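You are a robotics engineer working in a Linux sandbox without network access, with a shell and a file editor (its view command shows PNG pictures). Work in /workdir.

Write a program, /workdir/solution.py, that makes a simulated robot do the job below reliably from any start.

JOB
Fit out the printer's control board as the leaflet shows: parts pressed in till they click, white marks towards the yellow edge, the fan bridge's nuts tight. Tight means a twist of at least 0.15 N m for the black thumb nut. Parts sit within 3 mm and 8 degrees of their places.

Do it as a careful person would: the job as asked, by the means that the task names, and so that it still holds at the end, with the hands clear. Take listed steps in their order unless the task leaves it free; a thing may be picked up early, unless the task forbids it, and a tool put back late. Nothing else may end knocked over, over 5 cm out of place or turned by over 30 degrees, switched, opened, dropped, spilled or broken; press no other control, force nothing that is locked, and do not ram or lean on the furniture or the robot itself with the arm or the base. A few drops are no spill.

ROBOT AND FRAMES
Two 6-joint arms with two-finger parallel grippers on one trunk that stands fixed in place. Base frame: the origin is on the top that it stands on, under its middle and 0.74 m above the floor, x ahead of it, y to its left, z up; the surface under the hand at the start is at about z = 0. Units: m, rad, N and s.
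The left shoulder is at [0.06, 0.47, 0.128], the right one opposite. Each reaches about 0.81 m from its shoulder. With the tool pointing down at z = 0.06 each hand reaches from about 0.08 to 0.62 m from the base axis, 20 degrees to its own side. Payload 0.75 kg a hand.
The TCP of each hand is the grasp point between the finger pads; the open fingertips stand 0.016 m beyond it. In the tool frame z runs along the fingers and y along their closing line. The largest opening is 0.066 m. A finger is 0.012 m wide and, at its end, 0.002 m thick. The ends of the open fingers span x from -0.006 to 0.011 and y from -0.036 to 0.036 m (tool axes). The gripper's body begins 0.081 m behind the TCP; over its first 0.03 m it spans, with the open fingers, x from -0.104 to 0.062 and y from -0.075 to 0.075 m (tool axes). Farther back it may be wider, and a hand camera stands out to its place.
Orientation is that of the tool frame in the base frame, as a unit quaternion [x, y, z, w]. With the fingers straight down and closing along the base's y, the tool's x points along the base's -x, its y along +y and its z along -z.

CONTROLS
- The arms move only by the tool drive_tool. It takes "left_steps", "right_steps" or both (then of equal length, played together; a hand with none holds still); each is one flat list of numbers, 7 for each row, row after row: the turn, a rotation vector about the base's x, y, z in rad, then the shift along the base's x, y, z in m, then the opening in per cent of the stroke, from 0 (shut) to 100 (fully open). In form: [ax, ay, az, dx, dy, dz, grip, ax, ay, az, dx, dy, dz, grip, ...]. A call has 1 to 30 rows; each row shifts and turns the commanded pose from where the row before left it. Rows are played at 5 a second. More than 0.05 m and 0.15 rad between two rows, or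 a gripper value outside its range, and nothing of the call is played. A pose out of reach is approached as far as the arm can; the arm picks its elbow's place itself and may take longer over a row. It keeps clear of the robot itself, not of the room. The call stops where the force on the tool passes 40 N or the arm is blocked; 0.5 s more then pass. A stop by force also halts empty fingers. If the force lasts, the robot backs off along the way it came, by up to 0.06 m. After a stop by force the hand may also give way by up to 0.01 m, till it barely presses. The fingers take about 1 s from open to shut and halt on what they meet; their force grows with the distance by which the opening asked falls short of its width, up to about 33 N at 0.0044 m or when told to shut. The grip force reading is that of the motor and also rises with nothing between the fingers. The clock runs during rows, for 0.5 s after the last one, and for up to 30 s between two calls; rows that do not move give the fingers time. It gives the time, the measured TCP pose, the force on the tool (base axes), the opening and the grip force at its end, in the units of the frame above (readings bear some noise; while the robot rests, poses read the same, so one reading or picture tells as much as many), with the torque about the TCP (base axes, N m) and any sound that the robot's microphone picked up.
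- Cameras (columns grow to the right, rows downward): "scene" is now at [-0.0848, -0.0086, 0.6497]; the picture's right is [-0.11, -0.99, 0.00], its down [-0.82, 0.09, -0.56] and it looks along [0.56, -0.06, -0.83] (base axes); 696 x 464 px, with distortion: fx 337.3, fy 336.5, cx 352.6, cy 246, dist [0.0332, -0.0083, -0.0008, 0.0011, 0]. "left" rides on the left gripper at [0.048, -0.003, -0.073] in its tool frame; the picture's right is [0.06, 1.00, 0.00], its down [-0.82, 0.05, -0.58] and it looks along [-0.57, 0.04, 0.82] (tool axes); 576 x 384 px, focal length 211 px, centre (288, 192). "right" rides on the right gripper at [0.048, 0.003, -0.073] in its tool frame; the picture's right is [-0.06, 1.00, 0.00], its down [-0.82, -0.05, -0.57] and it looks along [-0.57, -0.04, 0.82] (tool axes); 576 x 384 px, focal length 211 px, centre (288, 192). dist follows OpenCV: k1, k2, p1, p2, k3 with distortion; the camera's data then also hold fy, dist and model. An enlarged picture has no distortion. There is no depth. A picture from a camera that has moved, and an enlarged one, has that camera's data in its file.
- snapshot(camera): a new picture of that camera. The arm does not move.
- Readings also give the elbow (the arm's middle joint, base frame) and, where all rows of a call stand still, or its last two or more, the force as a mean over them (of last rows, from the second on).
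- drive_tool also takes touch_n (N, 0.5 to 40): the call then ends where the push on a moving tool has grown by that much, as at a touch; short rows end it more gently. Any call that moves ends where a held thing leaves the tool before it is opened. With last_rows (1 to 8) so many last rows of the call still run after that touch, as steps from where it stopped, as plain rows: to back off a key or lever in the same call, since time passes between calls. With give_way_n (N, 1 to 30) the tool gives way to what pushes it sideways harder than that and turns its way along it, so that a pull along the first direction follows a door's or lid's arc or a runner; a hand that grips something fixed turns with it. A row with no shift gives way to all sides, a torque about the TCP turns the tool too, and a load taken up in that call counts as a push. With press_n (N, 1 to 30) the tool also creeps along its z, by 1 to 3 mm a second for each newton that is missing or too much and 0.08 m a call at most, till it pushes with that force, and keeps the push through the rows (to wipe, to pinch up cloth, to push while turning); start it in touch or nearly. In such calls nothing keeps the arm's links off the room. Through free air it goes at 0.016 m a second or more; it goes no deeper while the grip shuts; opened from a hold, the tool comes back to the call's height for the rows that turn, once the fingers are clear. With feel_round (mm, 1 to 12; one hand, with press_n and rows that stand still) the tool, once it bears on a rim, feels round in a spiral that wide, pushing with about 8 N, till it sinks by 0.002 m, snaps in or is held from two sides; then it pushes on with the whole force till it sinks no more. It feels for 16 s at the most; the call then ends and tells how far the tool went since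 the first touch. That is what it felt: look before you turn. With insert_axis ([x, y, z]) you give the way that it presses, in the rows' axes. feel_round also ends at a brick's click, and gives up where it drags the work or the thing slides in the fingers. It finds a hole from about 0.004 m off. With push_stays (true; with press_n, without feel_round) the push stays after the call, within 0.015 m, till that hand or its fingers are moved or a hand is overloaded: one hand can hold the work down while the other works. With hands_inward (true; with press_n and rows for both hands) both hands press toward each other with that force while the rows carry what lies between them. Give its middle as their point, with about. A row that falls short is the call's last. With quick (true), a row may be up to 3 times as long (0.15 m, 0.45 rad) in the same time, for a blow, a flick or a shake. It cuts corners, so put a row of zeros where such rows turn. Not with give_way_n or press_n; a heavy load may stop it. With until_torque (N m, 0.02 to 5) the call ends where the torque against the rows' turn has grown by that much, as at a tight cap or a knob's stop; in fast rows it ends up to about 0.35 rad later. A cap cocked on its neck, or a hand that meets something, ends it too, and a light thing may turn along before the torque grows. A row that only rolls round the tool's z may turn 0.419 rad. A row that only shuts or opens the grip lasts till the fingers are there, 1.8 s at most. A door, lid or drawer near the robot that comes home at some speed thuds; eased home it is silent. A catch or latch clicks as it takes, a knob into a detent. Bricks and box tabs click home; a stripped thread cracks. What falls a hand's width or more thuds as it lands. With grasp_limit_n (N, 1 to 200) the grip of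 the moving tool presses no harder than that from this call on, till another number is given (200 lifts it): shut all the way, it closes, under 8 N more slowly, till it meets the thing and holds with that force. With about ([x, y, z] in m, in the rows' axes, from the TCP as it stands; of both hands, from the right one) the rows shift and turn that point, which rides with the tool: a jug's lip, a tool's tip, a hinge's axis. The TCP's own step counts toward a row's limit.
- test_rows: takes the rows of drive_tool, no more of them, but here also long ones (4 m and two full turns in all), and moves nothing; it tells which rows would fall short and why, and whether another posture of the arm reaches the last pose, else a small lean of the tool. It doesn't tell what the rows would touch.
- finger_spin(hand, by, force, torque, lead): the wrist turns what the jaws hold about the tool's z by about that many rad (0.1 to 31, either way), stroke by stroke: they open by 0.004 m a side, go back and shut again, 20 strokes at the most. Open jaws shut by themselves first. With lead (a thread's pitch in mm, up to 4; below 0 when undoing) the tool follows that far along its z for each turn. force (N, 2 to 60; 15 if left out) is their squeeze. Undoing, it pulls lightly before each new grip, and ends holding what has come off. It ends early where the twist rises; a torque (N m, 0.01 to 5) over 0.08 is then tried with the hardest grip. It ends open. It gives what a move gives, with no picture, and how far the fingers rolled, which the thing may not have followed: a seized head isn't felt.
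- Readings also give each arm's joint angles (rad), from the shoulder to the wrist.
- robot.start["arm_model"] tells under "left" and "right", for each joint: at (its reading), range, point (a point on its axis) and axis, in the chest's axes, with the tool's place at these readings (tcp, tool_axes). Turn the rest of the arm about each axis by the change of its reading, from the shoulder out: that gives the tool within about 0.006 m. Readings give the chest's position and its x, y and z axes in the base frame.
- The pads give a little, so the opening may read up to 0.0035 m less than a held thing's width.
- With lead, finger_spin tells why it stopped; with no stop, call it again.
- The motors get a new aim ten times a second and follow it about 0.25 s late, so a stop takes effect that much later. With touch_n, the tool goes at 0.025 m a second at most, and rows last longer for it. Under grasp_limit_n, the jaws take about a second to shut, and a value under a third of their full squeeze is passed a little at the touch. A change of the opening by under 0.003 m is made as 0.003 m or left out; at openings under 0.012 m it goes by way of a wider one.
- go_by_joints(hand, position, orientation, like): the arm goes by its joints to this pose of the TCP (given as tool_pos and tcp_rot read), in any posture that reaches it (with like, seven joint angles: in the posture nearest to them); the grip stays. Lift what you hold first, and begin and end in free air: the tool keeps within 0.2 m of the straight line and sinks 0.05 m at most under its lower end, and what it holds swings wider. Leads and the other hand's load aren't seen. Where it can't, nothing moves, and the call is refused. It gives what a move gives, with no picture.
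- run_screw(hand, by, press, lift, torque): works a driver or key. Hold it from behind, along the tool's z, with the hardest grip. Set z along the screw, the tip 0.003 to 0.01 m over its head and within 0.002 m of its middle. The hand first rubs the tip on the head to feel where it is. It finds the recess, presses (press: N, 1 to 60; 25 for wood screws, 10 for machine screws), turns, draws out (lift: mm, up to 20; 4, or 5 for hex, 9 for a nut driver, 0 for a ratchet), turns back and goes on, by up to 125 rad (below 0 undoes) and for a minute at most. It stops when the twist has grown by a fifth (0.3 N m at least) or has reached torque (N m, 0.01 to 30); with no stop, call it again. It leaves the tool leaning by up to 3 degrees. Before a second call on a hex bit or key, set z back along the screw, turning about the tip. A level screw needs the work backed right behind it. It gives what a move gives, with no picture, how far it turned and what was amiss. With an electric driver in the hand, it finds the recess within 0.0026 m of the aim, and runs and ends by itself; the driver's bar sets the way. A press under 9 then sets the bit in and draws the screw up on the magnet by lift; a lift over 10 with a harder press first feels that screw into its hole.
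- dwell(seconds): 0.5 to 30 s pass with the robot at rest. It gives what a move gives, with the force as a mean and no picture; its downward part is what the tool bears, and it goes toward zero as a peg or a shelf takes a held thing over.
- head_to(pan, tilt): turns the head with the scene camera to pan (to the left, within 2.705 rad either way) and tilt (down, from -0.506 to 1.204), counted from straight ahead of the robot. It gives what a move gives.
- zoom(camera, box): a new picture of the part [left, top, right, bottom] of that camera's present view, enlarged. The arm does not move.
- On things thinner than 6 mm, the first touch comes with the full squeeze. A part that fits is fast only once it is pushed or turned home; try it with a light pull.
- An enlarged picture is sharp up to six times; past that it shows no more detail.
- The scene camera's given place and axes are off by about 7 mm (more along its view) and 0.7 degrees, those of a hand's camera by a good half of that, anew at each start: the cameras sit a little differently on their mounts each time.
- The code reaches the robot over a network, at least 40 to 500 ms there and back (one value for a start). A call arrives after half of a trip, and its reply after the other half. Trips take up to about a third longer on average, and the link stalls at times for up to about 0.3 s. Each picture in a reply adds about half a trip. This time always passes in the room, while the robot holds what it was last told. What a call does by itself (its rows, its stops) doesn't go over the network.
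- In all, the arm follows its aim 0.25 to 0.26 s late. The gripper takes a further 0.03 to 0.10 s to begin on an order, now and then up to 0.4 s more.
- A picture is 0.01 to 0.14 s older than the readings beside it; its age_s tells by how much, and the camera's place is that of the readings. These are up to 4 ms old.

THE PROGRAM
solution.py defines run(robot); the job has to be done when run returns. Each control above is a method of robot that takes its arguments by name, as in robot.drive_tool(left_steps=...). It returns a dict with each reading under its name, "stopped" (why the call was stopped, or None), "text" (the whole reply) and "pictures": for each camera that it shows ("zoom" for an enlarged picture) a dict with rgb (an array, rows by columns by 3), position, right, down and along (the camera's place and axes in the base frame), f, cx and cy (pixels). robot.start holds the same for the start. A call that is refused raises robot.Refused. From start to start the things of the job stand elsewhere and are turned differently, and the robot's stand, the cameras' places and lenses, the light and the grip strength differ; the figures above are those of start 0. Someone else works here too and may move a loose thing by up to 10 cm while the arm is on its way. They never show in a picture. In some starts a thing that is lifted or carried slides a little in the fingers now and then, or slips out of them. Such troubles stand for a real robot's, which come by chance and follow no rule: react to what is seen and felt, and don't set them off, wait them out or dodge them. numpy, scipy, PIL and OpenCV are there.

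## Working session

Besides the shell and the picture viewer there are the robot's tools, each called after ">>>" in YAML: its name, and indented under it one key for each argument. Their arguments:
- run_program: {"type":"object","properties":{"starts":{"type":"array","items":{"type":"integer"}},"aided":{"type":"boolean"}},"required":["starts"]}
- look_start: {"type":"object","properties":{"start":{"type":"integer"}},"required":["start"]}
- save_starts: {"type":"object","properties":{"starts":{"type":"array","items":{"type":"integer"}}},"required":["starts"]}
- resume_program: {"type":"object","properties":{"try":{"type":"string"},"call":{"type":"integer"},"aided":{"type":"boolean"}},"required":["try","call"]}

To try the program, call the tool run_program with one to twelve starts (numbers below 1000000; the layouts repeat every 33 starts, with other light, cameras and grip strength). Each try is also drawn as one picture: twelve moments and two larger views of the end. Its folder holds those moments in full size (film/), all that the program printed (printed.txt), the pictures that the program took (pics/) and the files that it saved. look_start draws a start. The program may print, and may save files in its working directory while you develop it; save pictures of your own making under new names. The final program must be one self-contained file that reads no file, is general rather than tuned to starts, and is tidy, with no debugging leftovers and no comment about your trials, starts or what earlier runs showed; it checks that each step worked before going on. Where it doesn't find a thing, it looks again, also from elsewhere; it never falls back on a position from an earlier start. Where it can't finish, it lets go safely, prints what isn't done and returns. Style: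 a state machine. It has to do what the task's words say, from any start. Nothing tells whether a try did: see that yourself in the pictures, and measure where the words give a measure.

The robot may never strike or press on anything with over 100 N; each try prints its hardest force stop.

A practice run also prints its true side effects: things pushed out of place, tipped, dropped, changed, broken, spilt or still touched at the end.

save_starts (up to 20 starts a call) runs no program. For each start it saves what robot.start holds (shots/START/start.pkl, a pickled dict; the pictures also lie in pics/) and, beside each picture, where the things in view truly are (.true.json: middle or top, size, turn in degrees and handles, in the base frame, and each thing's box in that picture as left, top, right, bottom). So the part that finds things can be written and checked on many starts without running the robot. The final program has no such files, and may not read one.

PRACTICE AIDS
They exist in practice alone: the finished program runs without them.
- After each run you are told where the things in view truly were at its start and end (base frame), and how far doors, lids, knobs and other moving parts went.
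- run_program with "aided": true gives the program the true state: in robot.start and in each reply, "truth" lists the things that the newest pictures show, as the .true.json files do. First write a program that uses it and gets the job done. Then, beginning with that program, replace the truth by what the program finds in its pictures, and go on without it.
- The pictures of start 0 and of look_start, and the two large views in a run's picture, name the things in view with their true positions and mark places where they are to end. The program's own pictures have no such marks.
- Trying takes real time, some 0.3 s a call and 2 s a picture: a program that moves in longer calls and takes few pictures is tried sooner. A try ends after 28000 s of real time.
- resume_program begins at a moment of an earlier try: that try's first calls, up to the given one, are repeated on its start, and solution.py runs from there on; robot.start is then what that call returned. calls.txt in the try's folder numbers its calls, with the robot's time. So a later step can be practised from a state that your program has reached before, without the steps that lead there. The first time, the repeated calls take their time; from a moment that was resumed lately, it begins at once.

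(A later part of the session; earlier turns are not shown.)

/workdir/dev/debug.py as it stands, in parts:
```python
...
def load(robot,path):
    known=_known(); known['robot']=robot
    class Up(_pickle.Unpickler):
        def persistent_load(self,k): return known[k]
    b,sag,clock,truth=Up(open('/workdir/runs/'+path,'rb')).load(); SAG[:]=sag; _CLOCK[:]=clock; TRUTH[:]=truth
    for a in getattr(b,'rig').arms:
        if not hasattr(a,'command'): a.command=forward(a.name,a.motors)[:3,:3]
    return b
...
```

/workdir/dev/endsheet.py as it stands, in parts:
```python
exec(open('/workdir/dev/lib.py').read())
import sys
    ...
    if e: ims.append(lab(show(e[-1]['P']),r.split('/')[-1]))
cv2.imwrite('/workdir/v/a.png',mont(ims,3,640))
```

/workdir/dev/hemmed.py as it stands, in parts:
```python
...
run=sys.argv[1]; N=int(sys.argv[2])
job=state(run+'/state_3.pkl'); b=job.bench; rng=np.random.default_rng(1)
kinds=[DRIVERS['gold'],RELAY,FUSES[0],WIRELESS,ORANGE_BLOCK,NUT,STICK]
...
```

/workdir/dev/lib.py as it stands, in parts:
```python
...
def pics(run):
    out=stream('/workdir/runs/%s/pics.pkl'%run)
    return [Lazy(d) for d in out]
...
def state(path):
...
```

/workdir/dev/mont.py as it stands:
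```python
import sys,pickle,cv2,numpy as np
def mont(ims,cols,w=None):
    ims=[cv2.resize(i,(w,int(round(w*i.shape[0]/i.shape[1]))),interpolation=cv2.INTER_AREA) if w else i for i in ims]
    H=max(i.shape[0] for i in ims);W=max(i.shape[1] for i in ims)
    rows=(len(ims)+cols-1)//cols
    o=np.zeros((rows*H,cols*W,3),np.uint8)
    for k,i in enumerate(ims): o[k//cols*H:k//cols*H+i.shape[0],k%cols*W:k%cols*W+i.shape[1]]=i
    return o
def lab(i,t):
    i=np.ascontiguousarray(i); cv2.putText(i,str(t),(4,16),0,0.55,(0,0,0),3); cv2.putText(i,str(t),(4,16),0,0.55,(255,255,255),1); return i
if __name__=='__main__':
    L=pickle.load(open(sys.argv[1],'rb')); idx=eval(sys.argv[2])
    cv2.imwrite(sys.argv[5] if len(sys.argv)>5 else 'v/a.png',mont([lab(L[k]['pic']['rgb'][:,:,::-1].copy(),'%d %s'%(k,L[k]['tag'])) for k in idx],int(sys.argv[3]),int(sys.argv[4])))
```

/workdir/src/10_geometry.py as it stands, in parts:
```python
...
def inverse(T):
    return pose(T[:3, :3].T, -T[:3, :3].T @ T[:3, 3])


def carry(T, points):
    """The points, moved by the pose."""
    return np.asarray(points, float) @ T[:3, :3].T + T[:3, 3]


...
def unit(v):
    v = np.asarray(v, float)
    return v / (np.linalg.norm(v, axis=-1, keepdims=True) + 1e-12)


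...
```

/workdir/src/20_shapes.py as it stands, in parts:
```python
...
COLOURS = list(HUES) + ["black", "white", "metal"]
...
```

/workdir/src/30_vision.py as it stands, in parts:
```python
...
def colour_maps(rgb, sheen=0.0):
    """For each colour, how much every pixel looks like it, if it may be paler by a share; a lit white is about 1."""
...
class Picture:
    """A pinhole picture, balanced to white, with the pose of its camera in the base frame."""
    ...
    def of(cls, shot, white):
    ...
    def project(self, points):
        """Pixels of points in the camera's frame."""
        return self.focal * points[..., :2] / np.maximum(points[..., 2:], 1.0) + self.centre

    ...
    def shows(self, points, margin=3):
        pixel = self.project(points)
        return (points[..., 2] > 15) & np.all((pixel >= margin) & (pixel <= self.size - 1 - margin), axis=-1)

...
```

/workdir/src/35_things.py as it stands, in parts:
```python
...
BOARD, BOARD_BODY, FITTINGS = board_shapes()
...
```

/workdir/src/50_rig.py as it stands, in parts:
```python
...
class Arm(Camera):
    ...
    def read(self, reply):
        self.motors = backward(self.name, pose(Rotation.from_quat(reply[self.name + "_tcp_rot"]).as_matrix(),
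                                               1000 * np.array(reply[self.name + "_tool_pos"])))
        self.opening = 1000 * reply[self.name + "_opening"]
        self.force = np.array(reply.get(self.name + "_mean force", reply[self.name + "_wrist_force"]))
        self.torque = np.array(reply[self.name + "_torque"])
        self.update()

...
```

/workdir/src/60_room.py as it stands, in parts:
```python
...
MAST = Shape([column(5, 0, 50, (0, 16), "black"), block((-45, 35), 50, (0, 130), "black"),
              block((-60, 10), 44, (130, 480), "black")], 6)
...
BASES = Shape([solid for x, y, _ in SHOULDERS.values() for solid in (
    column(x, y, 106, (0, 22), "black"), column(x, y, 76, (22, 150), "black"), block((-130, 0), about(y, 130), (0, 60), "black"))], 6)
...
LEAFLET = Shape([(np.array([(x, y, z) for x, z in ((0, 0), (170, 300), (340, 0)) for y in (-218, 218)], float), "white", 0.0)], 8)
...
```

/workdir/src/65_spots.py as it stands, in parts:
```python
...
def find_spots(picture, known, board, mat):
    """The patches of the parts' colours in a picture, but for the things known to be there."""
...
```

```bash
cd /workdir && ls dev/*.py | tr '\n' ' '; echo; ls runs/045_start98/pics | grep png | awk 'NR>=95 && NR<=135' | tr '\n' ' '; echo; grep -n -E "^ *(24[0-9]|25[01]) " runs/045_start98/calls.txt | cut -c1-150; cat runs/045_start98/pics/244_zoom.json | head -c 900
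```

```text
dev/aim.py dev/basic.py dev/build.py dev/cal1.py dev/calrep.py dev/calstat.py dev/cj.py dev/cl.py dev/cmd.py dev/core0.py dev/debug.py dev/ed.py dev/endsheet.py dev/fit3.py dev/fitboard.py dev/fitboard2.py dev/fitboard3.py dev/fitboard4.py dev/fitfinger.py dev/fitparts.py dev/fitparts2.py dev/h3.py dev/hemmed.py dev/ins.py dev/landings.py dev/lib.py dev/models.py dev/mont.py dev/pair.py dev/plantest.py dev/pushes.py dev/regress.py dev/rolls.py dev/route1.py dev/stat.py dev/swing.py dev/x1.py dev/x10.py dev/x2.py dev/x3.py dev/x4.py dev/x5.py dev/x6.py dev/x7.py dev/x8.py dev/x9.py 
1242_zoom.png 1248_zoom.png 1254_zoom.png 1257_zoom.png 1258_zoom.png 1261_zoom.png 1268_zoom.png 1272_zoom.png 1273_zoom.png 127_zoom.png 1281_zoom.png 1287_zoom.png 1288_zoom.png 1298_zoom.png 1304_zoom.png 1311_zoom.png 1318_zoom.png 1323_zoom.png 132_zoom.png 1331_zoom.png 1334_zoom.png 1348_zoom.png 1353_zoom.png 1357_zoom.png 1365_zoom.png 1368_zoom.png 1377_zoom.png 137_zoom.png 1380_zoom.png 1386_zoom.png 138_zoom.png 1399_zoom.png 1412_zoom.png 141_zoom.png 1428_zoom.png 142_zoom.png 1439_zoom.png 1452_zoom.png 1453_zoom.png 145_zoom.png 1472_zoom.png 
240:240 406.9 s drive_tool
241:241 412.9 s drive_tool
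242:242 413.1 s zoom
243:243 413.5 s zoom
244:244 414.0 s zoom
245:245 414.4 s zoom
246:246 414.9 s zoom
247:247 415.4 s zoom
248:248 415.8 s zoom
249:249 416.2 s zoom
250:250 421.0 s drive_tool
251:251 421.2 s snapshot
{"position": [0.2504, 0.1633, 0.2157], "right": [-0.8365, 0.4948, 0.2352], "down": [0.4052, 0.8477, -0.3425], "along": [-0.3689, -0.1913, -0.9096], "f": 413.7, "cx": 291.9, "cy": 340.9, "age_s": 0.053}
```

```bash
cd /tmp && cat > /tmp/g1.py <<'E'
exec(open('/workdir/dev/lib.py').read())
import os
run='045_start98'
b=state(run+'/state_3.pkl').bench
out=[]
for f in sorted(glob.glob('/workdir/runs/%s/pics/*_zoom.json'%run),key=lambda s:int(os.path.basename(s).split('_')[0])):
    j=json.load(open(f))
    if j['position'][2]>0.6: out.append(f)
print([os.path.basename(f) for f in out])
def scenepic(f):
    j=json.load(open(f)); j['rgb']=cv2.imread(f[:-4]+'png')[:,:,::-1]
    P=Picture.of(j,b.rig.scene.white); P.camera=b.rig.scene.pose; return P
def tops(P,at,half=90):
    g=np.stack(np.meshgrid(np.arange(-half,half)+at[0],np.arange(-half,half)+at[1],[10.0]),-1)[:,:,0]
    px=P.project(carry(inverse(P.camera),g)).astype('f')
    return cv2.remap(cv2.blur(P.rgb,(2,2)),px,None,cv2.INTER_LINEAR,borderMode=cv2.BORDER_REPLICATE)
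at=np.array([351,444,10.])
Ps=[scenepic(f) for f in out]
Ps=[P for P in Ps if P.shows(carry(inverse(P.camera),at),20)]
Ps=Ps[:4]+[d['P'] for d in pics(run) if d['n'] in (184,285)]
rows=[]
for P in Ps:
    A=tops(P,at); tone=np.clip(np.sqrt(A)*230,0,255).astype('u1'); so=cv2.absdiff(tone,cv2.medianBlur(tone,71)).max(2)>22
    lk=colour_maps(A)[COLOURS.index('gold')]
    hsv=cv2.cvtColor(A+0.02,cv2.COLOR_RGB2HSV)
    print('share %.2f'%cv2.blur(lk,(61,61))[90,90],'part hsv',np.median(hsv[85:95,85:95].reshape(-1,3),0),'wood',np.median(hsv[60:120,60:120].reshape(-1,3),0))
    g=lambda m: cv2.cvtColor((np.clip(m,0,1)*255).astype('u1'),cv2.COLOR_GRAY2BGR)
    rows.append(np.vstack([(np.clip(A[:,:,::-1],0,1)*255).astype('u1'),g(lk),g(so*1.0),g((so&(lk>.5))*1.0)]))
cv2.imwrite('/workdir/v/a.png',cv2.resize(np.hstack(rows),None,fx=1.6,fy=1.6))
E
python3 /tmp/g1.py
```

```text
['005_zoom.json', '057_zoom.json', '058_zoom.json', '059_zoom.json', '060_zoom.json', '062_zoom.json', '063_zoom.json', '064_zoom.json', '065_zoom.json', '280_zoom.json', '281_zoom.json', '282_zoom.json', '283_zoom.json', '284_zoom.json', '285_zoom.json', '286_zoom.json', '287_zoom.json', '337_zoom.json', '338_zoom.json', '339_zoom.json', '340_zoom.json', '341_zoom.json', '342_zoom.json', '343_zoom.json', '344_zoom.json', '426_zoom.json', '427_zoom.json', '428_zoom.json', '429_zoom.json', '430_zoom.json', '431_zoom.json', '432_zoom.json', '433_zoom.json', '520_zoom.json', '521_zoom.json', '522_zoom.json', '523_zoom.json', '524_zoom.json', '525_zoom.json', '526_zoom.json', '527_zoom.json', '1631_zoom.json']
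share 0.00 part hsv [39.46  0.35  0.7 ] wood [40.04  0.34  0.7 ]
share 0.00 part hsv [39.84  0.35  0.7 ] wood [40.07  0.34  0.7 ]
share 0.11 part hsv [48.41  0.71  0.7 ] wood [39.7   0.36  0.69]
share 0.12 part hsv [48.86  0.71  0.73] wood [39.72  0.36  0.69]
share 0.03 part hsv [46.25  0.42  0.7 ] wood [38.29  0.3   0.66]
share 0.12 part hsv [45.57  0.58  0.62] wood [38.82  0.37  0.65]
```

View /workdir/v/a.png

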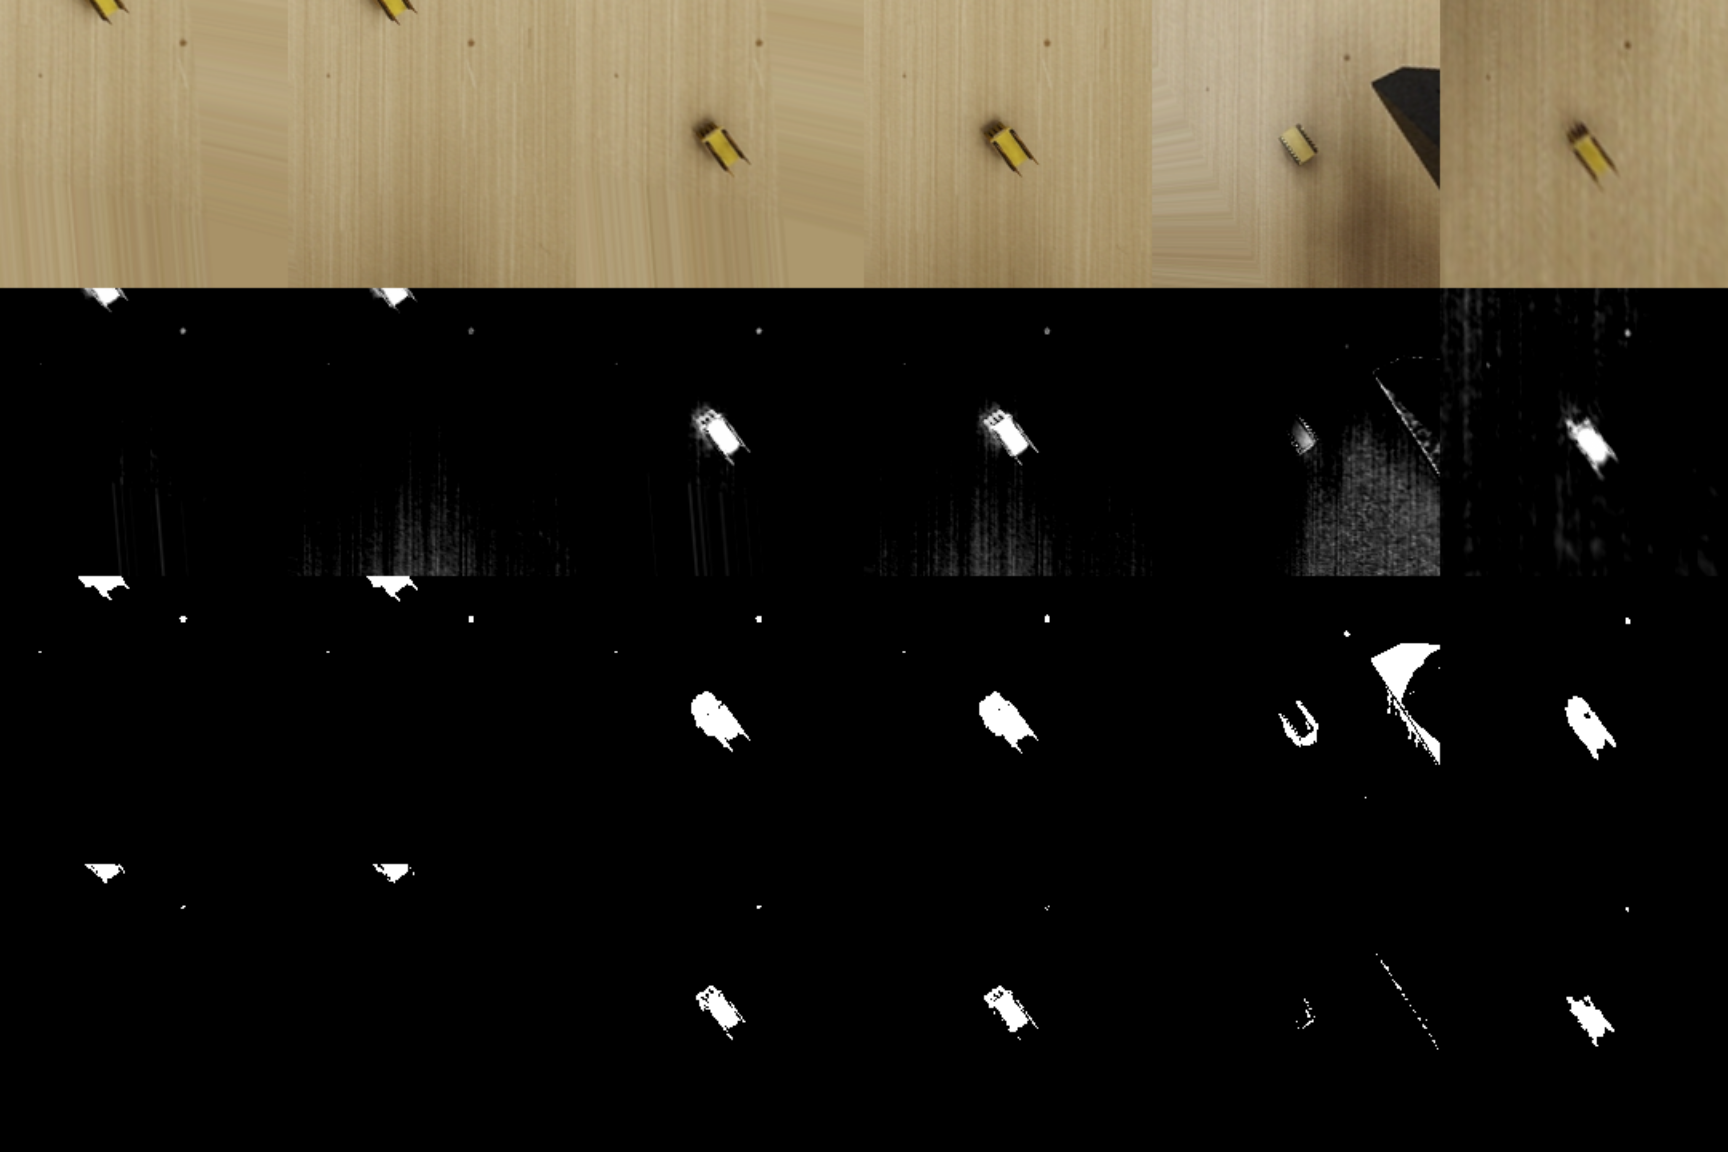

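```bash
cd /workdir && cat src/60_room.py; sed -n '/^class Bench/,$p' src/70_survey.py | sed -n '1,140p'
```

```text
# ---------------------------------------------------------------------------------------------
# Ways through the room
# ---------------------------------------------------------------------------------------------

# Balls that cover an arm: link, middle, radius.
ARM_BALLS = ([(1, (0, 0, z), 55) for z in (100, 200)] + [(2, (0, 0, z), 52) for z in (0, 70, 140)]
             + [(2, (0, 0, z), 42) for z in (200, 250, 300)]
             + [(6, (0, 0, -150), 45), (6, (3, 0, -2), 24), (6, (2, 0, -40), 38), (6, (52, 0, -80), 22)]
             + [(6, (x, 0, -120), 36) for x in (-45, -82)] + [(6, (0, y, -92), 33) for y in (-52, 0, 52)])
LINKS = slice(0, 9)  # the balls down to the wrist

TABLE = Shape([block(3000, 3000, (-100, 0), "white")], 500)
CLUTTER = Shape([block(3000, 3000, (-100, 32), "white")], 500)
# The bench's walls and its ends, where other things are kept, in the mat's frame.
SURROUNDINGS = Shape([block((395, 600), 2000, (-63, 900), "white"), block(2000, (835, 1000), (-63, 900), "white")]
                     + [block(x, sorted((side * y, side * 900)), (-63, height - 63), "white") for side in (-1, 1)
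                        for x, y, height in (((160, 400), 575, 175), ((255, 400), 450, 125), ((-150, 160), 535, 55))], 500)
MAST = Shape([column(5, 0, 50, (0, 16), "black"), block((-45, 35), 50, (0, 130), "black"),
              block((-60, 10), 44, (130, 480), "black")], 6)
HEAD = Shape([block((-160, 30), 150, (460, 760), "black"), block((-110, 30), 70, (130, 480), "black")], 50)
BASES = Shape([solid for x, y, _ in SHOULDERS.values() for solid in (
    column(x, y, 106, (0, 22), "black"), column(x, y, 76, (22, 150), "black"), block((-130, 0), about(y, 130), (0, 60), "black"))], 6)
FITTED_BOARD = Shape([block((-70, 72), 220, (-60, 40), "metal"), block((20, 68), 220, (0, 54), "metal")], 50)
LEAFLET = Shape([(np.array([(x, y, z) for x, z in ((0, 0), (170, 300), (340, 0)) for y in (-218, 218)], float), "white", 0.0)], 8)


def arm_balls(arm, postures, opening):
    """Middles and radii of balls that cover an arm and what it holds, for an array of postures."""
    chain = links(arm.name, postures)
    balls = ARM_BALLS + [(6, (3, side * (opening / 2 + 6), z), radius) for side in (-1, 1) for z, radius in ((4, 15), (-42, 32))]
    if arm.load is not None:
        body, held = arm.load.kind.body, arm.load.place
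        size = body.high - body.low
        count = int(size.max() / np.sort(size)[1] + 0.5)
        long = np.eye(3)[size.argmax()] * size.max()
        balls = balls + [(6, carry(held, body.middle + long * ((k + 0.5) / count - 0.5)), norm(size - long * (1 - 1 / count)) / 2)
                         for k in range(count)]
    middles = [chain[link][..., :3, :3] @ np.array(middle, float) + chain[link][..., :3, 3] for link, middle, _ in balls]
    return np.stack(middles, -2), np.array([radius for _, _, radius in balls], float)


class Room:
    """Plans the arms' ways round the board, the leaflet, the camera's mast and each other."""

    def __init__(self, rig):
        self.rig = rig
        self.obstacles = [(shape, np.eye(4)) for shape in (CLUTTER, MAST, HEAD)]

    def furnish(self, board, mat, leaflet):
        self.obstacles[3:] = [(FITTED_BOARD, board), (SURROUNDINGS, mat), (LEAFLET, leaflet)]

    def clearance(self, arm, postures, alone=False, balls=slice(None)):
        """Free room round the arm, or round some of its balls, in each of these postures."""
        middles, radii = arm_balls(arm, postures, max(arm.opening, arm.grip))
        free = np.min([shape.distance(carry(inverse(place), middles)) for shape, place in self.obstacles], 0)
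        near_base = np.linalg.norm(middles[..., 8:, :2] - SHOULDERS[arm.name][:2], axis=-1) - 95
        free[..., 8:] = np.minimum(free[..., 8:], np.maximum(near_base, middles[..., 8:, 2] - 330))
        if not alone:
            other = self.rig.other(arm)
            theirs, their_radii = arm_balls(other, other.joints, other.opening)
            free = np.minimum(free, (np.linalg.norm(middles[..., None, :] - theirs, axis=-1) - their_radii).min(-1))
        return (free - radii)[..., balls].min(-1)

    @staticmethod
    def leg(arm, start, end):
        """Postures from one to another, a row apart, slower at both ends."""
        probe = forward(arm.name, np.linspace(start, end, 9))
        steps = np.array([gap(a, b) for a, b in zip(probe, probe[1:])])
        rows = 8 * max(np.linalg.norm(steps[:, :3], axis=1).max() / 0.135, np.linalg.norm(steps[:, 3:], axis=1).max() / 40,
                       np.abs(end - start).max() / 8 / 0.2)
        pace = np.r_[0.5, np.ones(int(rows)), 0.5, 0.2]
        return start + np.outer(np.cumsum(pace) / pace.sum(), end - start)

    def is_free(self, arm, start, end, room):
        """Whether the way keeps so much room, or at least gains room as it leaves its ends."""
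        count = int(np.abs(end - start) @ [14, 14, 10, 6, 6, 4]) + 3
        free = self.clearance(arm, np.linspace(start, end, count))
        gain = room / 8 * np.arange(count) - 2
        return bool((free >= np.minimum(room, np.minimum(free[0] + gain, free[-1] + gain[::-1]))).all())

    def route(self, arm, goal):
        """The postures to pass on the way to a goal, ending with it. Free ways are grown from both ends till they meet."""
        start = arm.joints
        if self.is_free(arm, start, goal, 20):
            return [goal]

        def length(*postures):
            return sum(np.linalg.norm((a - b) * [3, 3, 2.5, 1, 1, 0.7], axis=-1) for a, b in zip(postures, postures[1:]))

        raised = [backward(arm.name, shift(lift * Z - back * T[:3, 2]) @ T) for T in forward(arm.name, [start, goal])
                  for lift, back in ((50, 0), (0, 60), (110, 0), (60, 60), (170, 0))]
        seeds = [a + (b - a) * share for a, b in ((start, goal), (arm.home, goal), (arm.home, start)) for share in (0.3, 0.7)]
        trees = [[start]], [[goal]]
        for room in (20, 20, 18, 16, 14, 12, 10, 8):
            stops = np.vstack(raised + [arm.home] + [seed + RANDOM.normal(size=(20, 6)) * [0.2, 0.25, 0.3, 0.3, 0.3, 0.3] for seed in seeds])
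            stops = stops[(leeway(stops) > 0) & (stops[:, 2] > 0.45) & (self.clearance(arm, stops) > room)]
            for stop in stops[np.argsort(length(start, stops, goal))]:
                links_to = [[tree[0]] + sorted(tree[1:], key=lambda way: length(way[-1], stop))[:2] for tree in trees]
                there, back = (next((way for way in ways if self.is_free(arm, way[-1], stop, room)), None) for ways in links_to)
                if there and back:
                    return self.shortened(arm, there + [stop] + back[::-1], room)
                for tree, way in zip(trees, (there, back)):
                    tree += [way + [stop]] if way else []
            seeds = [tree[k][-1] for tree in trees for k in RANDOM.integers(len(tree), size=6 if len(tree) == min(map(len, trees)) else 2)]
        raise Trouble("there is no free way")

    def shortened(self, arm, way, room):
        """The stops of a way that cannot be left out, after its first."""
        onward = next((k for k in range(len(way) - 1, 1, -1) if self.is_free(arm, way[0], way[k], room)), 1)
        return [way[onward]] + (self.shortened(arm, way[onward:], room) if onward < len(way) - 1 else [])

    def travel(self, arm, goal):
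        """Takes the arm to a posture."""
        for _ in range(2):
            stops = [arm.joints] + self.route(arm, goal)
            self.rig.lead(arm, np.vstack([self.leg(arm, a, b) for a, b in zip(stops, stops[1:])]))
            if norm(gap(arm.tool, forward(arm.name, goal))[3:]) < 25 and np.abs(arm.joints - goal).max() < 0.5:
                return
        raise Trouble("the arm did not get there")

    def approach(self, arm, goal, *offsets):
        """Travels to the first reachable one of some offsets from a tool pose, and goes on straight from there."""
        for offset in offsets:
            stop = backward(arm.name, shift(offset) @ goal)
            if leeway(stop) > 0.03 and stop[2] > 0.42:
                self.travel(arm, stop)
                return self.rig.move(arm, goal)
        self.travel(arm, backward(arm.name, goal))
class Bench:
    """What is known of the board and of the parts about it."""

    def __init__(self, robot):
        self.rig = Rig(robot)
        self.room = Room(self.rig)
        self.calibration = None
        self.mat = self.leaflet = None  # their poses; the mat's frame is the board's where that first stood
        self.parts = []     # loose and held parts that have been recognised
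        self.fitted = []    # kinds, with their poses in the board's frame
        self.spots = []     # patches that have not been looked at closely

    @property
    def board(self):
        return self.calibration.board

    @property
    def looks(self):
        """The board's model; the bridge counts as a part of it once it is fitted."""
        return BRIDGED_BOARD if any(kind is BRIDGE for kind, _ in self.fitted) else BOARD

    def mounted(self):
        """The fitted parts, as shapes with poses."""
        return [(kind.body, self.board @ seat) for kind, seat in self.fitted]

    def covers(self, camera, subject=None, astray=np.eye(4)):
        """What may hide a part from a camera or, with no part given, the board. The other hand may be `astray`."""
        things = [(shape, place if arm is camera else astray @ place) for arm in self.rig.arms for shape, place in arm.fingers()]
        things += [(shape, place) for shape, place in self.mounted() if subject is not None or shape is not BRIDGE.body]
        things += [(PALM, arm.tool) for arm in self.rig.arms if arm is not camera]
        things += [(part.kind.body, part.pose) for part in self.parts if part is not subject and part.holder is not None]
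        if subject is not None and self.calibration is not None:
            things += [(BOARD_BODY, self.board @ shift(-1.5 * Z)), (HOLDERS, self.mat)]
        return in_view(camera, things)

    def floors(self):
        return [(TABLE, self.mat @ shift(-BOARD_HEIGHT * Z)), (MAT, self.mat)]

    def afloat(self, kind, place):
        """How far a part at this pose would be from anything that it could rest on; below zero it would sink in."""
        corners, things = carry(place, kind.shape.hull), self.floors() + [(BOARD_BODY, self.board)] + self.mounted()
        return float(min(shape.distance(carry(inverse(T), corners)).min() for shape, T in things))

    def on_mat(self, points, margin=0.0):
        return (np.abs(carry(inverse(self.mat), points) - MAT.middle) < MAT.high - MAT.middle - margin)[..., :2].all(-1)

    def height(self, part):
        """How far a part seems to be over the mat or the table."""
        corners = carry(part.pose, part.kind.shape.hull)
        return float((carry(inverse(self.mat), corners)[:, 2] - np.where(self.on_mat(corners, 3), MAT.high[2], MAT.low[2])).min())

    def park(self, arm):
        if np.abs(arm.joints - arm.home).max() > 0.1:
            self.room.travel(arm, arm.home)

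    def make_way(self, arm):
        """Takes the other arm out of this one's way."""
        self.park(self.rig.other(arm))

    def balance(self, camera, picture):
        """Sets a camera's white from the mat beside the board."""
        spots = np.array([(x, side * y, 8 - BOARD_HEIGHT) for x in range(-130, 131, 20) for y in range(150, 351, 20) for side in (-1, 1)])
        spots = carry(inverse(picture.camera) @ self.board, spots)
        u, v = picture.project(spots[picture.shows(spots)]).astype(int).T
        colours = cv2.blur(picture.rgb, (3, 3))[v, u]
        colours = colours[colours.sum(1) >= np.percentile(colours.sum(1), 50)] if len(colours) > 30 else []
        if len(colours):
            camera.white = camera.white * np.median(colours, 0) / MAT_COLOUR

    def spot_board(self):
        """Finds the board with the scene camera, among the green patches in view."""
        scene = self.rig.scene
        overview = scene.snapshot()
        green = (colour_maps(overview.rgb)[COLOURS.index("board")] > 0.5).astype("u1")
        _, _, stats, middles = cv2.connectedComponentsWithStats(cv2.morphologyEx(green, cv2.MORPH_CLOSE, np.ones((5, 5))))
        yellow = cv2.dilate(colour_maps(overview.rgb)[COLOURS.index("gold")], np.ones((5, 5)))
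        patches = [(np.sum(yellow[top:top + height + 5, left:left + width] > 0.5) / area, middle)
                   for (left, top, width, height, area), middle in zip(stats[1:], middles[1:]) if area > 800]
        for (_, middle), angle in itertools.product(sorted(patches, key=lambda patch: -patch[0])[:4], (0, -8 * DEG, 8 * DEG)):
            guess = pose(spin(2, angle), on_plane(overview, middle, BOARD_HEIGHT))
            picture = scene.close_up(carry(guess, BOARD.hull * 1.25))
            fit = Matcher(picture, BOARD, None).track(inverse(scene.pose) @ guess, doubt(0.04, 10), tries=5, enough=0.5)
            if fit.edges > 0.4:
                seen = scene.pose @ fit.pose
                return overview, fit, pose(spin(2, np.arctan2(seen[1, 0], seen[0, 0])), (*seen[:2, 3], BOARD_HEIGHT))
        raise Trouble("the board is not in view")

    def find_board(self):
        overview, fit, self.mat = self.spot_board()
        self.calibration = Calibration(self.rig, self.mat)
        self.calibration.see_board(self.rig.scene, fit, BOARD.middle)
        self.balance(self.rig.scene, overview)
        self.find_leaflet()

    def board_near(self, guess):
        """The best fit of the board, with what is on it, that the scene camera finds near a pose."""
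        scene = self.rig.scene
        picture, expected = scene.close_up(carry(guess, BOARD.hull * 1.5)), inverse(scene.pose) @ guess

        def fit_near(T, reach):
            hidden = [(kind.body, T @ seat) for kind, seat in self.fitted if kind is not BRIDGE]
            return Matcher(picture, self.looks, None, hidden).track(T, np.diag([0.004, 0.004, reach / 150, reach, reach, 2]), tries=4, enough=0.5)

        return max((fit_near(fit_near(expected, reach).pose, 1.5) for reach in (3, 8, 14, 20)), key=lambda fit: fit.score)

    def follow_board(self):
        """Looks whether the board has been shifted, and where to."""
        for arm in self.rig.arms:
            self.park(arm)
        scene, fit = self.rig.scene, self.board_near(self.board)
        if fit.edges < 0.35:
            fit = self.board_near(self.spot_board()[2])
        if fit.edges < 0.35:
            raise Trouble("the board is not in view")
        step = gap(self.board, scene.pose @ fit.pose) * (0, 0, 1, 1, 1, 0)
        if norm(step[3:]) > 2 or abs(step[2]) > 2 * DEG:
            self.calibration.board = nudge(step, self.board[:3, 3]) @ self.board
            self.calibration.allow_board_shift(20)
            self.calibration.see_board(scene, fit, BOARD.middle)
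            self.room.furnish(self.board, self.mat, self.leaflet)

    def note_board(self, seen, pivot):
        """Follows the board where the work on it has shifted it a little."""
        step = gap(self.board, seen, pivot) * (0, 0, 1, 1, 1, 0)
        step -= np.clip(step, -BOARD_JITTER, BOARD_JITTER) * 0.5
        if norm(step[3:]) > 1.2 or abs(step[2]) > 0.25 * DEG:
            self.calibration.board = nudge(step, carry(self.board, pivot)) @ self.board
            self.room.furnish(self.board, self.mat, self.leaflet)

    def find_leaflet(self):
        """Finds the foot of the leaflet, which stands behind the board."""
        picture = self.rig.scene.snapshot()
        grid = np.stack(np.meshgrid(np.arange(150.0, 330, 2), np.arange(-500.0, 500, 2), [-BOARD_HEIGHT]), -1)[:, :, 0]
        pixels = picture.project(carry(inverse(picture.camera) @ self.board, grid)).astype("f")
        _, saturation, value = cv2.split(cv2.cvtColor(cv2.remap(picture.rgb, pixels, None, cv2.INTER_LINEAR), cv2.COLOR_RGB2HSV))
        white = cv2.morphologyEx(((saturation < 0.14) & (value > 0.6)).astype("u1"), cv2.MORPH_OPEN, np.ones((3, 3)))
        count, labels, stats, _ = cv2.connectedComponentsWithStats(white)
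        if count < 2 or stats[1:, 4].max() < 2000:
            raise Trouble("the leaflet is not in view")
        sheet = grid[labels == 1 + stats[1:, 4].argmax()]
```

```bash
cd /tmp && cat > /tmp/g2.py <<'E'
exec(open('/workdir/dev/lib.py').read())
import os
real=SURROUNDINGS
class Free:
    def distance(self,p): return 1.0
ymax=[]
for r in sorted(glob.glob('/workdir/runs/04[1245]_*')):
    run=os.path.basename(r)
    b=state(run+'/state_0.pkl').bench
    out=[]
    for f in sorted(glob.glob(r+'/pics/*_zoom.json'),key=lambda s:int(os.path.basename(s).split('_')[0]))[:60]:
        j=json.load(open(f))
        if j['position'][2]>0.6: out.append(f)
    def scenepic(f):
        j=json.load(open(f)); j['rgb']=cv2.imread(f[:-4]+'png')[:,:,::-1]
        P=Picture.of(j,b.rig.scene.white); P.camera=b.rig.scene.pose; return P
    SURROUNDINGS=Free()
    known=[(MAST,np.eye(4)),(BASES,np.eye(4)),(LEAFLET,b.leaflet),(FITTINGS,b.board)]
    sp=[s for f in out[1:9] for s in find_spots(scenepic(f),known,b.board,b.mat)]
    res=[]
    for s in sp:
        l=carry(inverse(b.mat),s.at)
        if real.distance(l)<=0:
            k=next(k for k in range(0,600,5) if real.distance(l-k*unit(l*(1,1,0)))>0)
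            if k<=70: res.append('%s(%.0f,%.0f):%.0f d%d'%(s.colour,l[0],l[1],s.area,k))
    print(run,len(sp),' '.join(res))
E
python3 /tmp/g2.py; cd /workdir; python3 - <<'E'
import json,glob,numpy as np
P=[]
for n in range(33):
    f=glob.glob('shots/%d/**/*scene.true.json'%n,recursive=True)[0]; T=json.load(open(f))
    T=T if isinstance(T,list) else T.get('things',T)
    br=[t for t in T if 'bridge' in t['name']][0]['middle']
    for t in T: P.append((t['middle'][0]-br[0]+0.101,t['middle'][1]-br[1]+0.246))
P=np.array(P)*1000; print(P.min(0),P.max(0),np.sort(np.abs(P[:,1]))[-8:])
E
```

```text
041_start67 110 orange(-51,-567):160 d35 orange(-9,-552):30 d20 orange(265,-637):41 d70 orange(37,-597):27 d65 orange(-52,-567):174 d35 orange(-5,-552):60 d20 orange(322,484):59 d45 orange(322,501):463 d65Traceback (most recent call last):
  File "/tmp/g2.py", line 9, in <module>
    b=state(run+'/state_0.pkl').bench
      ~~~~~^^^^^^^^^^^^^^^^^^^^
  File "<string>", line 47, in state
  File "<string>", line 46, in persistent_load
KeyError: ('SURROUNDINGS', None)
Traceback (most recent call last):
  File "<stdin>", line 6, in <module>
KeyError: 'middle'
```

```bash
cd /tmp && sed -i 's/^    b=state(run/    SURROUNDINGS=real; b=state(run/' g2.py && python3 /tmp/g2.py | cut -c1-330; cd /workdir; head -c 600 $(find shots/0 -name "*scene.true.json" | head -1)
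```

```text
041_start67 110 orange(-51,-567):160 d35 orange(-9,-552):30 d20 orange(265,-637):41 d70 orange(37,-597):27 d65 orange(-52,-567):174 d35 orange(-5,-552):60 d20 orange(322,484):59 d45 orange(322,501):463 d65
041_start68 125 gold(28,-563):78 d30 orange(-95,-600):56 d70 orange(-55,-562):185 d30 orange(-4,-546):30 d15 orange(261,-627):218 d60 orange(-54,-561):195 d30 orange(0,-546):60 d15
041_start69 90 orange(-54,-566):47 d35 gold(267,-635):148 d70 orange(-54,-565):59 d35 orange(328,495):934 d55
041_start70 100 gold(-86,-586):48 d55 orange(-54,-564):168 d30 orange(-53,-564):165 d30 orange(3,-547):39 d15 orange(318,495):712 d55
041_start71 101 
041_start72 111 orange(-56,-569):36 d35 orange(1,-549):27 d15 orange(324,496):848 d55
041_start73 115 orange(-46,-554):34 d20 gold(247,-640):52 d70 orange(227,-633):32 d65 orange(273,-629):272 d60 orange(-54,-565):27 d35
041_start74 116 gold(-32,-552):131 d20 orange(319,507):273 d70
042_start75 124 orange(-52,-563):111 d30 gold(243,-640):48 d70 gold(256,-634):36 d65 gold(241,-623):32 d55 orange(273,-627):26 d60 orange(-51,-561):93 d30
042_start79 111 orange(320,494):673 d55
042_start81 112 gold(1,-549):49 d15 orange(-52,-564):124 d30 orange(279,-633):36 d65 orange(-52,-564):119 d30 orange(5,-548):36 d15 orange(325,496):874 d60
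042_start82 119 gold(271,-631):65 d65 orange(319,491):686 d50
042_start83 113 orange(-47,-563):34 d30 gold(31,-587):250 d55 gold(-43,-559):173 d25 orange(-49,-564):72 d30 orange(323,494):544 d55
042_start84 101 orange(321,497):724 d60
042_start85 141 orange(-50,-562):62 d30 gold(260,-637):86 d70 orange(-55,-566):103 d35 orange(332,475):369 d35 orange(315,508):150 d70
042_start86 108 gold(3,-550):39 d15 orange(-51,-564):141 d30 orange(-6,-550):92 d15 black(252,-636):2085 d70 gold(-40,-553):112 d20 orange(-44,-557):46 d25 orange(-1,-550):122 d15 orange(326,492):851 d55 orange(318,508):170 d70
044_start87 108 orange(-54,-564):115 d30 gold(247,-640):30 d70 gold(256,-635):31 d65 orange(-52,-562):135 d30 orange(-2,-547):37 d15 orange(309,504):80 d65
044_start88 102 gold(-1,-546):31 d15 orange(-50,-559):130 d25 gold(265,-632):168 d65 gold(-88,-586):40 d55 orange(-53,-562):117 d30 orange(322,477):150 d35
044_start89 112 orange(-55,-564):143 d30 orange(-5,-547):116 d15 black(254,-628):2033 d60 gold(278,-628):30 d60 gold(28,-582):102 d50 gold(-36,-547):96 d15 gold(-2,-547):129 d15 orange(0,-547):153 d15 orange(320,492):992 d55
044_start90 105 orange(-55,-566):194 d35 orange(-2,-549):134 d15 black(261,-633):2497 d65 gold(30,-586):159 d55 gold(-38,-551):112 d20 orange(0,-549):135 d15 orange(322,497):889 d60 orange(323,496):947 d60
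044_start91 175 gold(-104,-604):213 d70 orange(-51,-564):132 d30 orange(-18,-550):32 d15 orange(317,497):712 d60 orange(320,492):1026 d50 gold(13,-553):366 d20 orange(13,-551):235 d20 orange(321,492):1035 d55 orange(316,508):367 d70
044_start92 113 orange(-50,-560):56 d30 gold(264,-636):157 d70 orange(-51,-562):57 d30 orange(328,496):1127 d55
044_start93 122 gold(-6,-547):127 d15 orange(-55,-561):153 d30 orange(-6,-546):93 d15 black(247,-631):2142 d65 gold(253,-632):198 d65 gold(-39,-548):135 d15 orange(236,-640):27 d70 orange(250,-633):35 d65 orange(268,-627):52 d60 orange(-46,-553):34 d20 orange(14,-547):52 d15 orange(-5,-545):38 d15 orange(323,493):994 d55 orange(
044_start94 134 orange(-53,-562):93 d30 gold(262,-634):164 d65 orange(-53,-562):111 d30 orange(323,492):954 d50
045_start109 116 gold(-36,-549):220 d15 orange(-42,-550):103 d15 orange(329,498):1076 d60
045_start110 100 orange(-53,-565):71 d30 orange(3,-547):42 d15 gold(237,-636):82 d65 orange(271,-628):63 d60
045_start111 85 orange(-51,-569):43 d35 black(266,-636):1778 d70 gold(-36,-554):104 d20 orange(13,-553):26 d20 orange(324,498):818 d60
045_start113 119 black(261,-638):1937 d70 gold(38,-566):67 d35 gold(39,-565):53 d35 gold(44,-569):47 d35 gold(39,-565):52 d35
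045_start95 94 orange(-51,-567):37 d35 gold(264,-638):28 d70 orange(-52,-566):96 d35 orange(318,495):544 d55
045_start96 94 
045_start97 110 orange(-51,-563):115 d30 orange(-5,-548):61 d15 orange(-52,-563):128 d30 orange(5,-548):33 d15 orange(328,480):591 d40 orange(320,502):554 d65
045_start98 113 orange(-94,-600):32 d70 orange(-53,-563):165 d30 orange(-4,-548):155 d15 black(258,-633):2113 d65 gold(280,-627):26 d65 gold(-40,-551):147 d20 orange(270,-631):213 d65 orange(-45,-554):70 d20 orange(1,-548):213 d15 orange(324,498):1065 d60
{"time_s": 0.0, "things": [{"name": "fan bridge", "centre": [0.385, 0.245, 0.016], "size": [0.216, 0.046, 0.015], "yaw": -90.0, "tilt": 0, "foot_top_z": [0.008, 0.023], "box": [169, 225, 268, 251]}, {"name": "blue driver module", "centre": [0.255, 0.2, 0.016], "size": [0.016, 0.022, 0.023], "yaw": -123.0, "tilt": 96, "foot_top_z": [0.007, 0.024], "box": [227, 278, 241, 293]}, {"name": "blue driver module", "centre": [0.261, 0.388, 0.012], "size": [0.016, 0.022, 0.023], "yaw": 67.0, "tilt": 180, "foot_top_z": [0.0, 0.023], "box": [133, 286, 151, 298]}, {"name": "gold driver module", "centre": [
```

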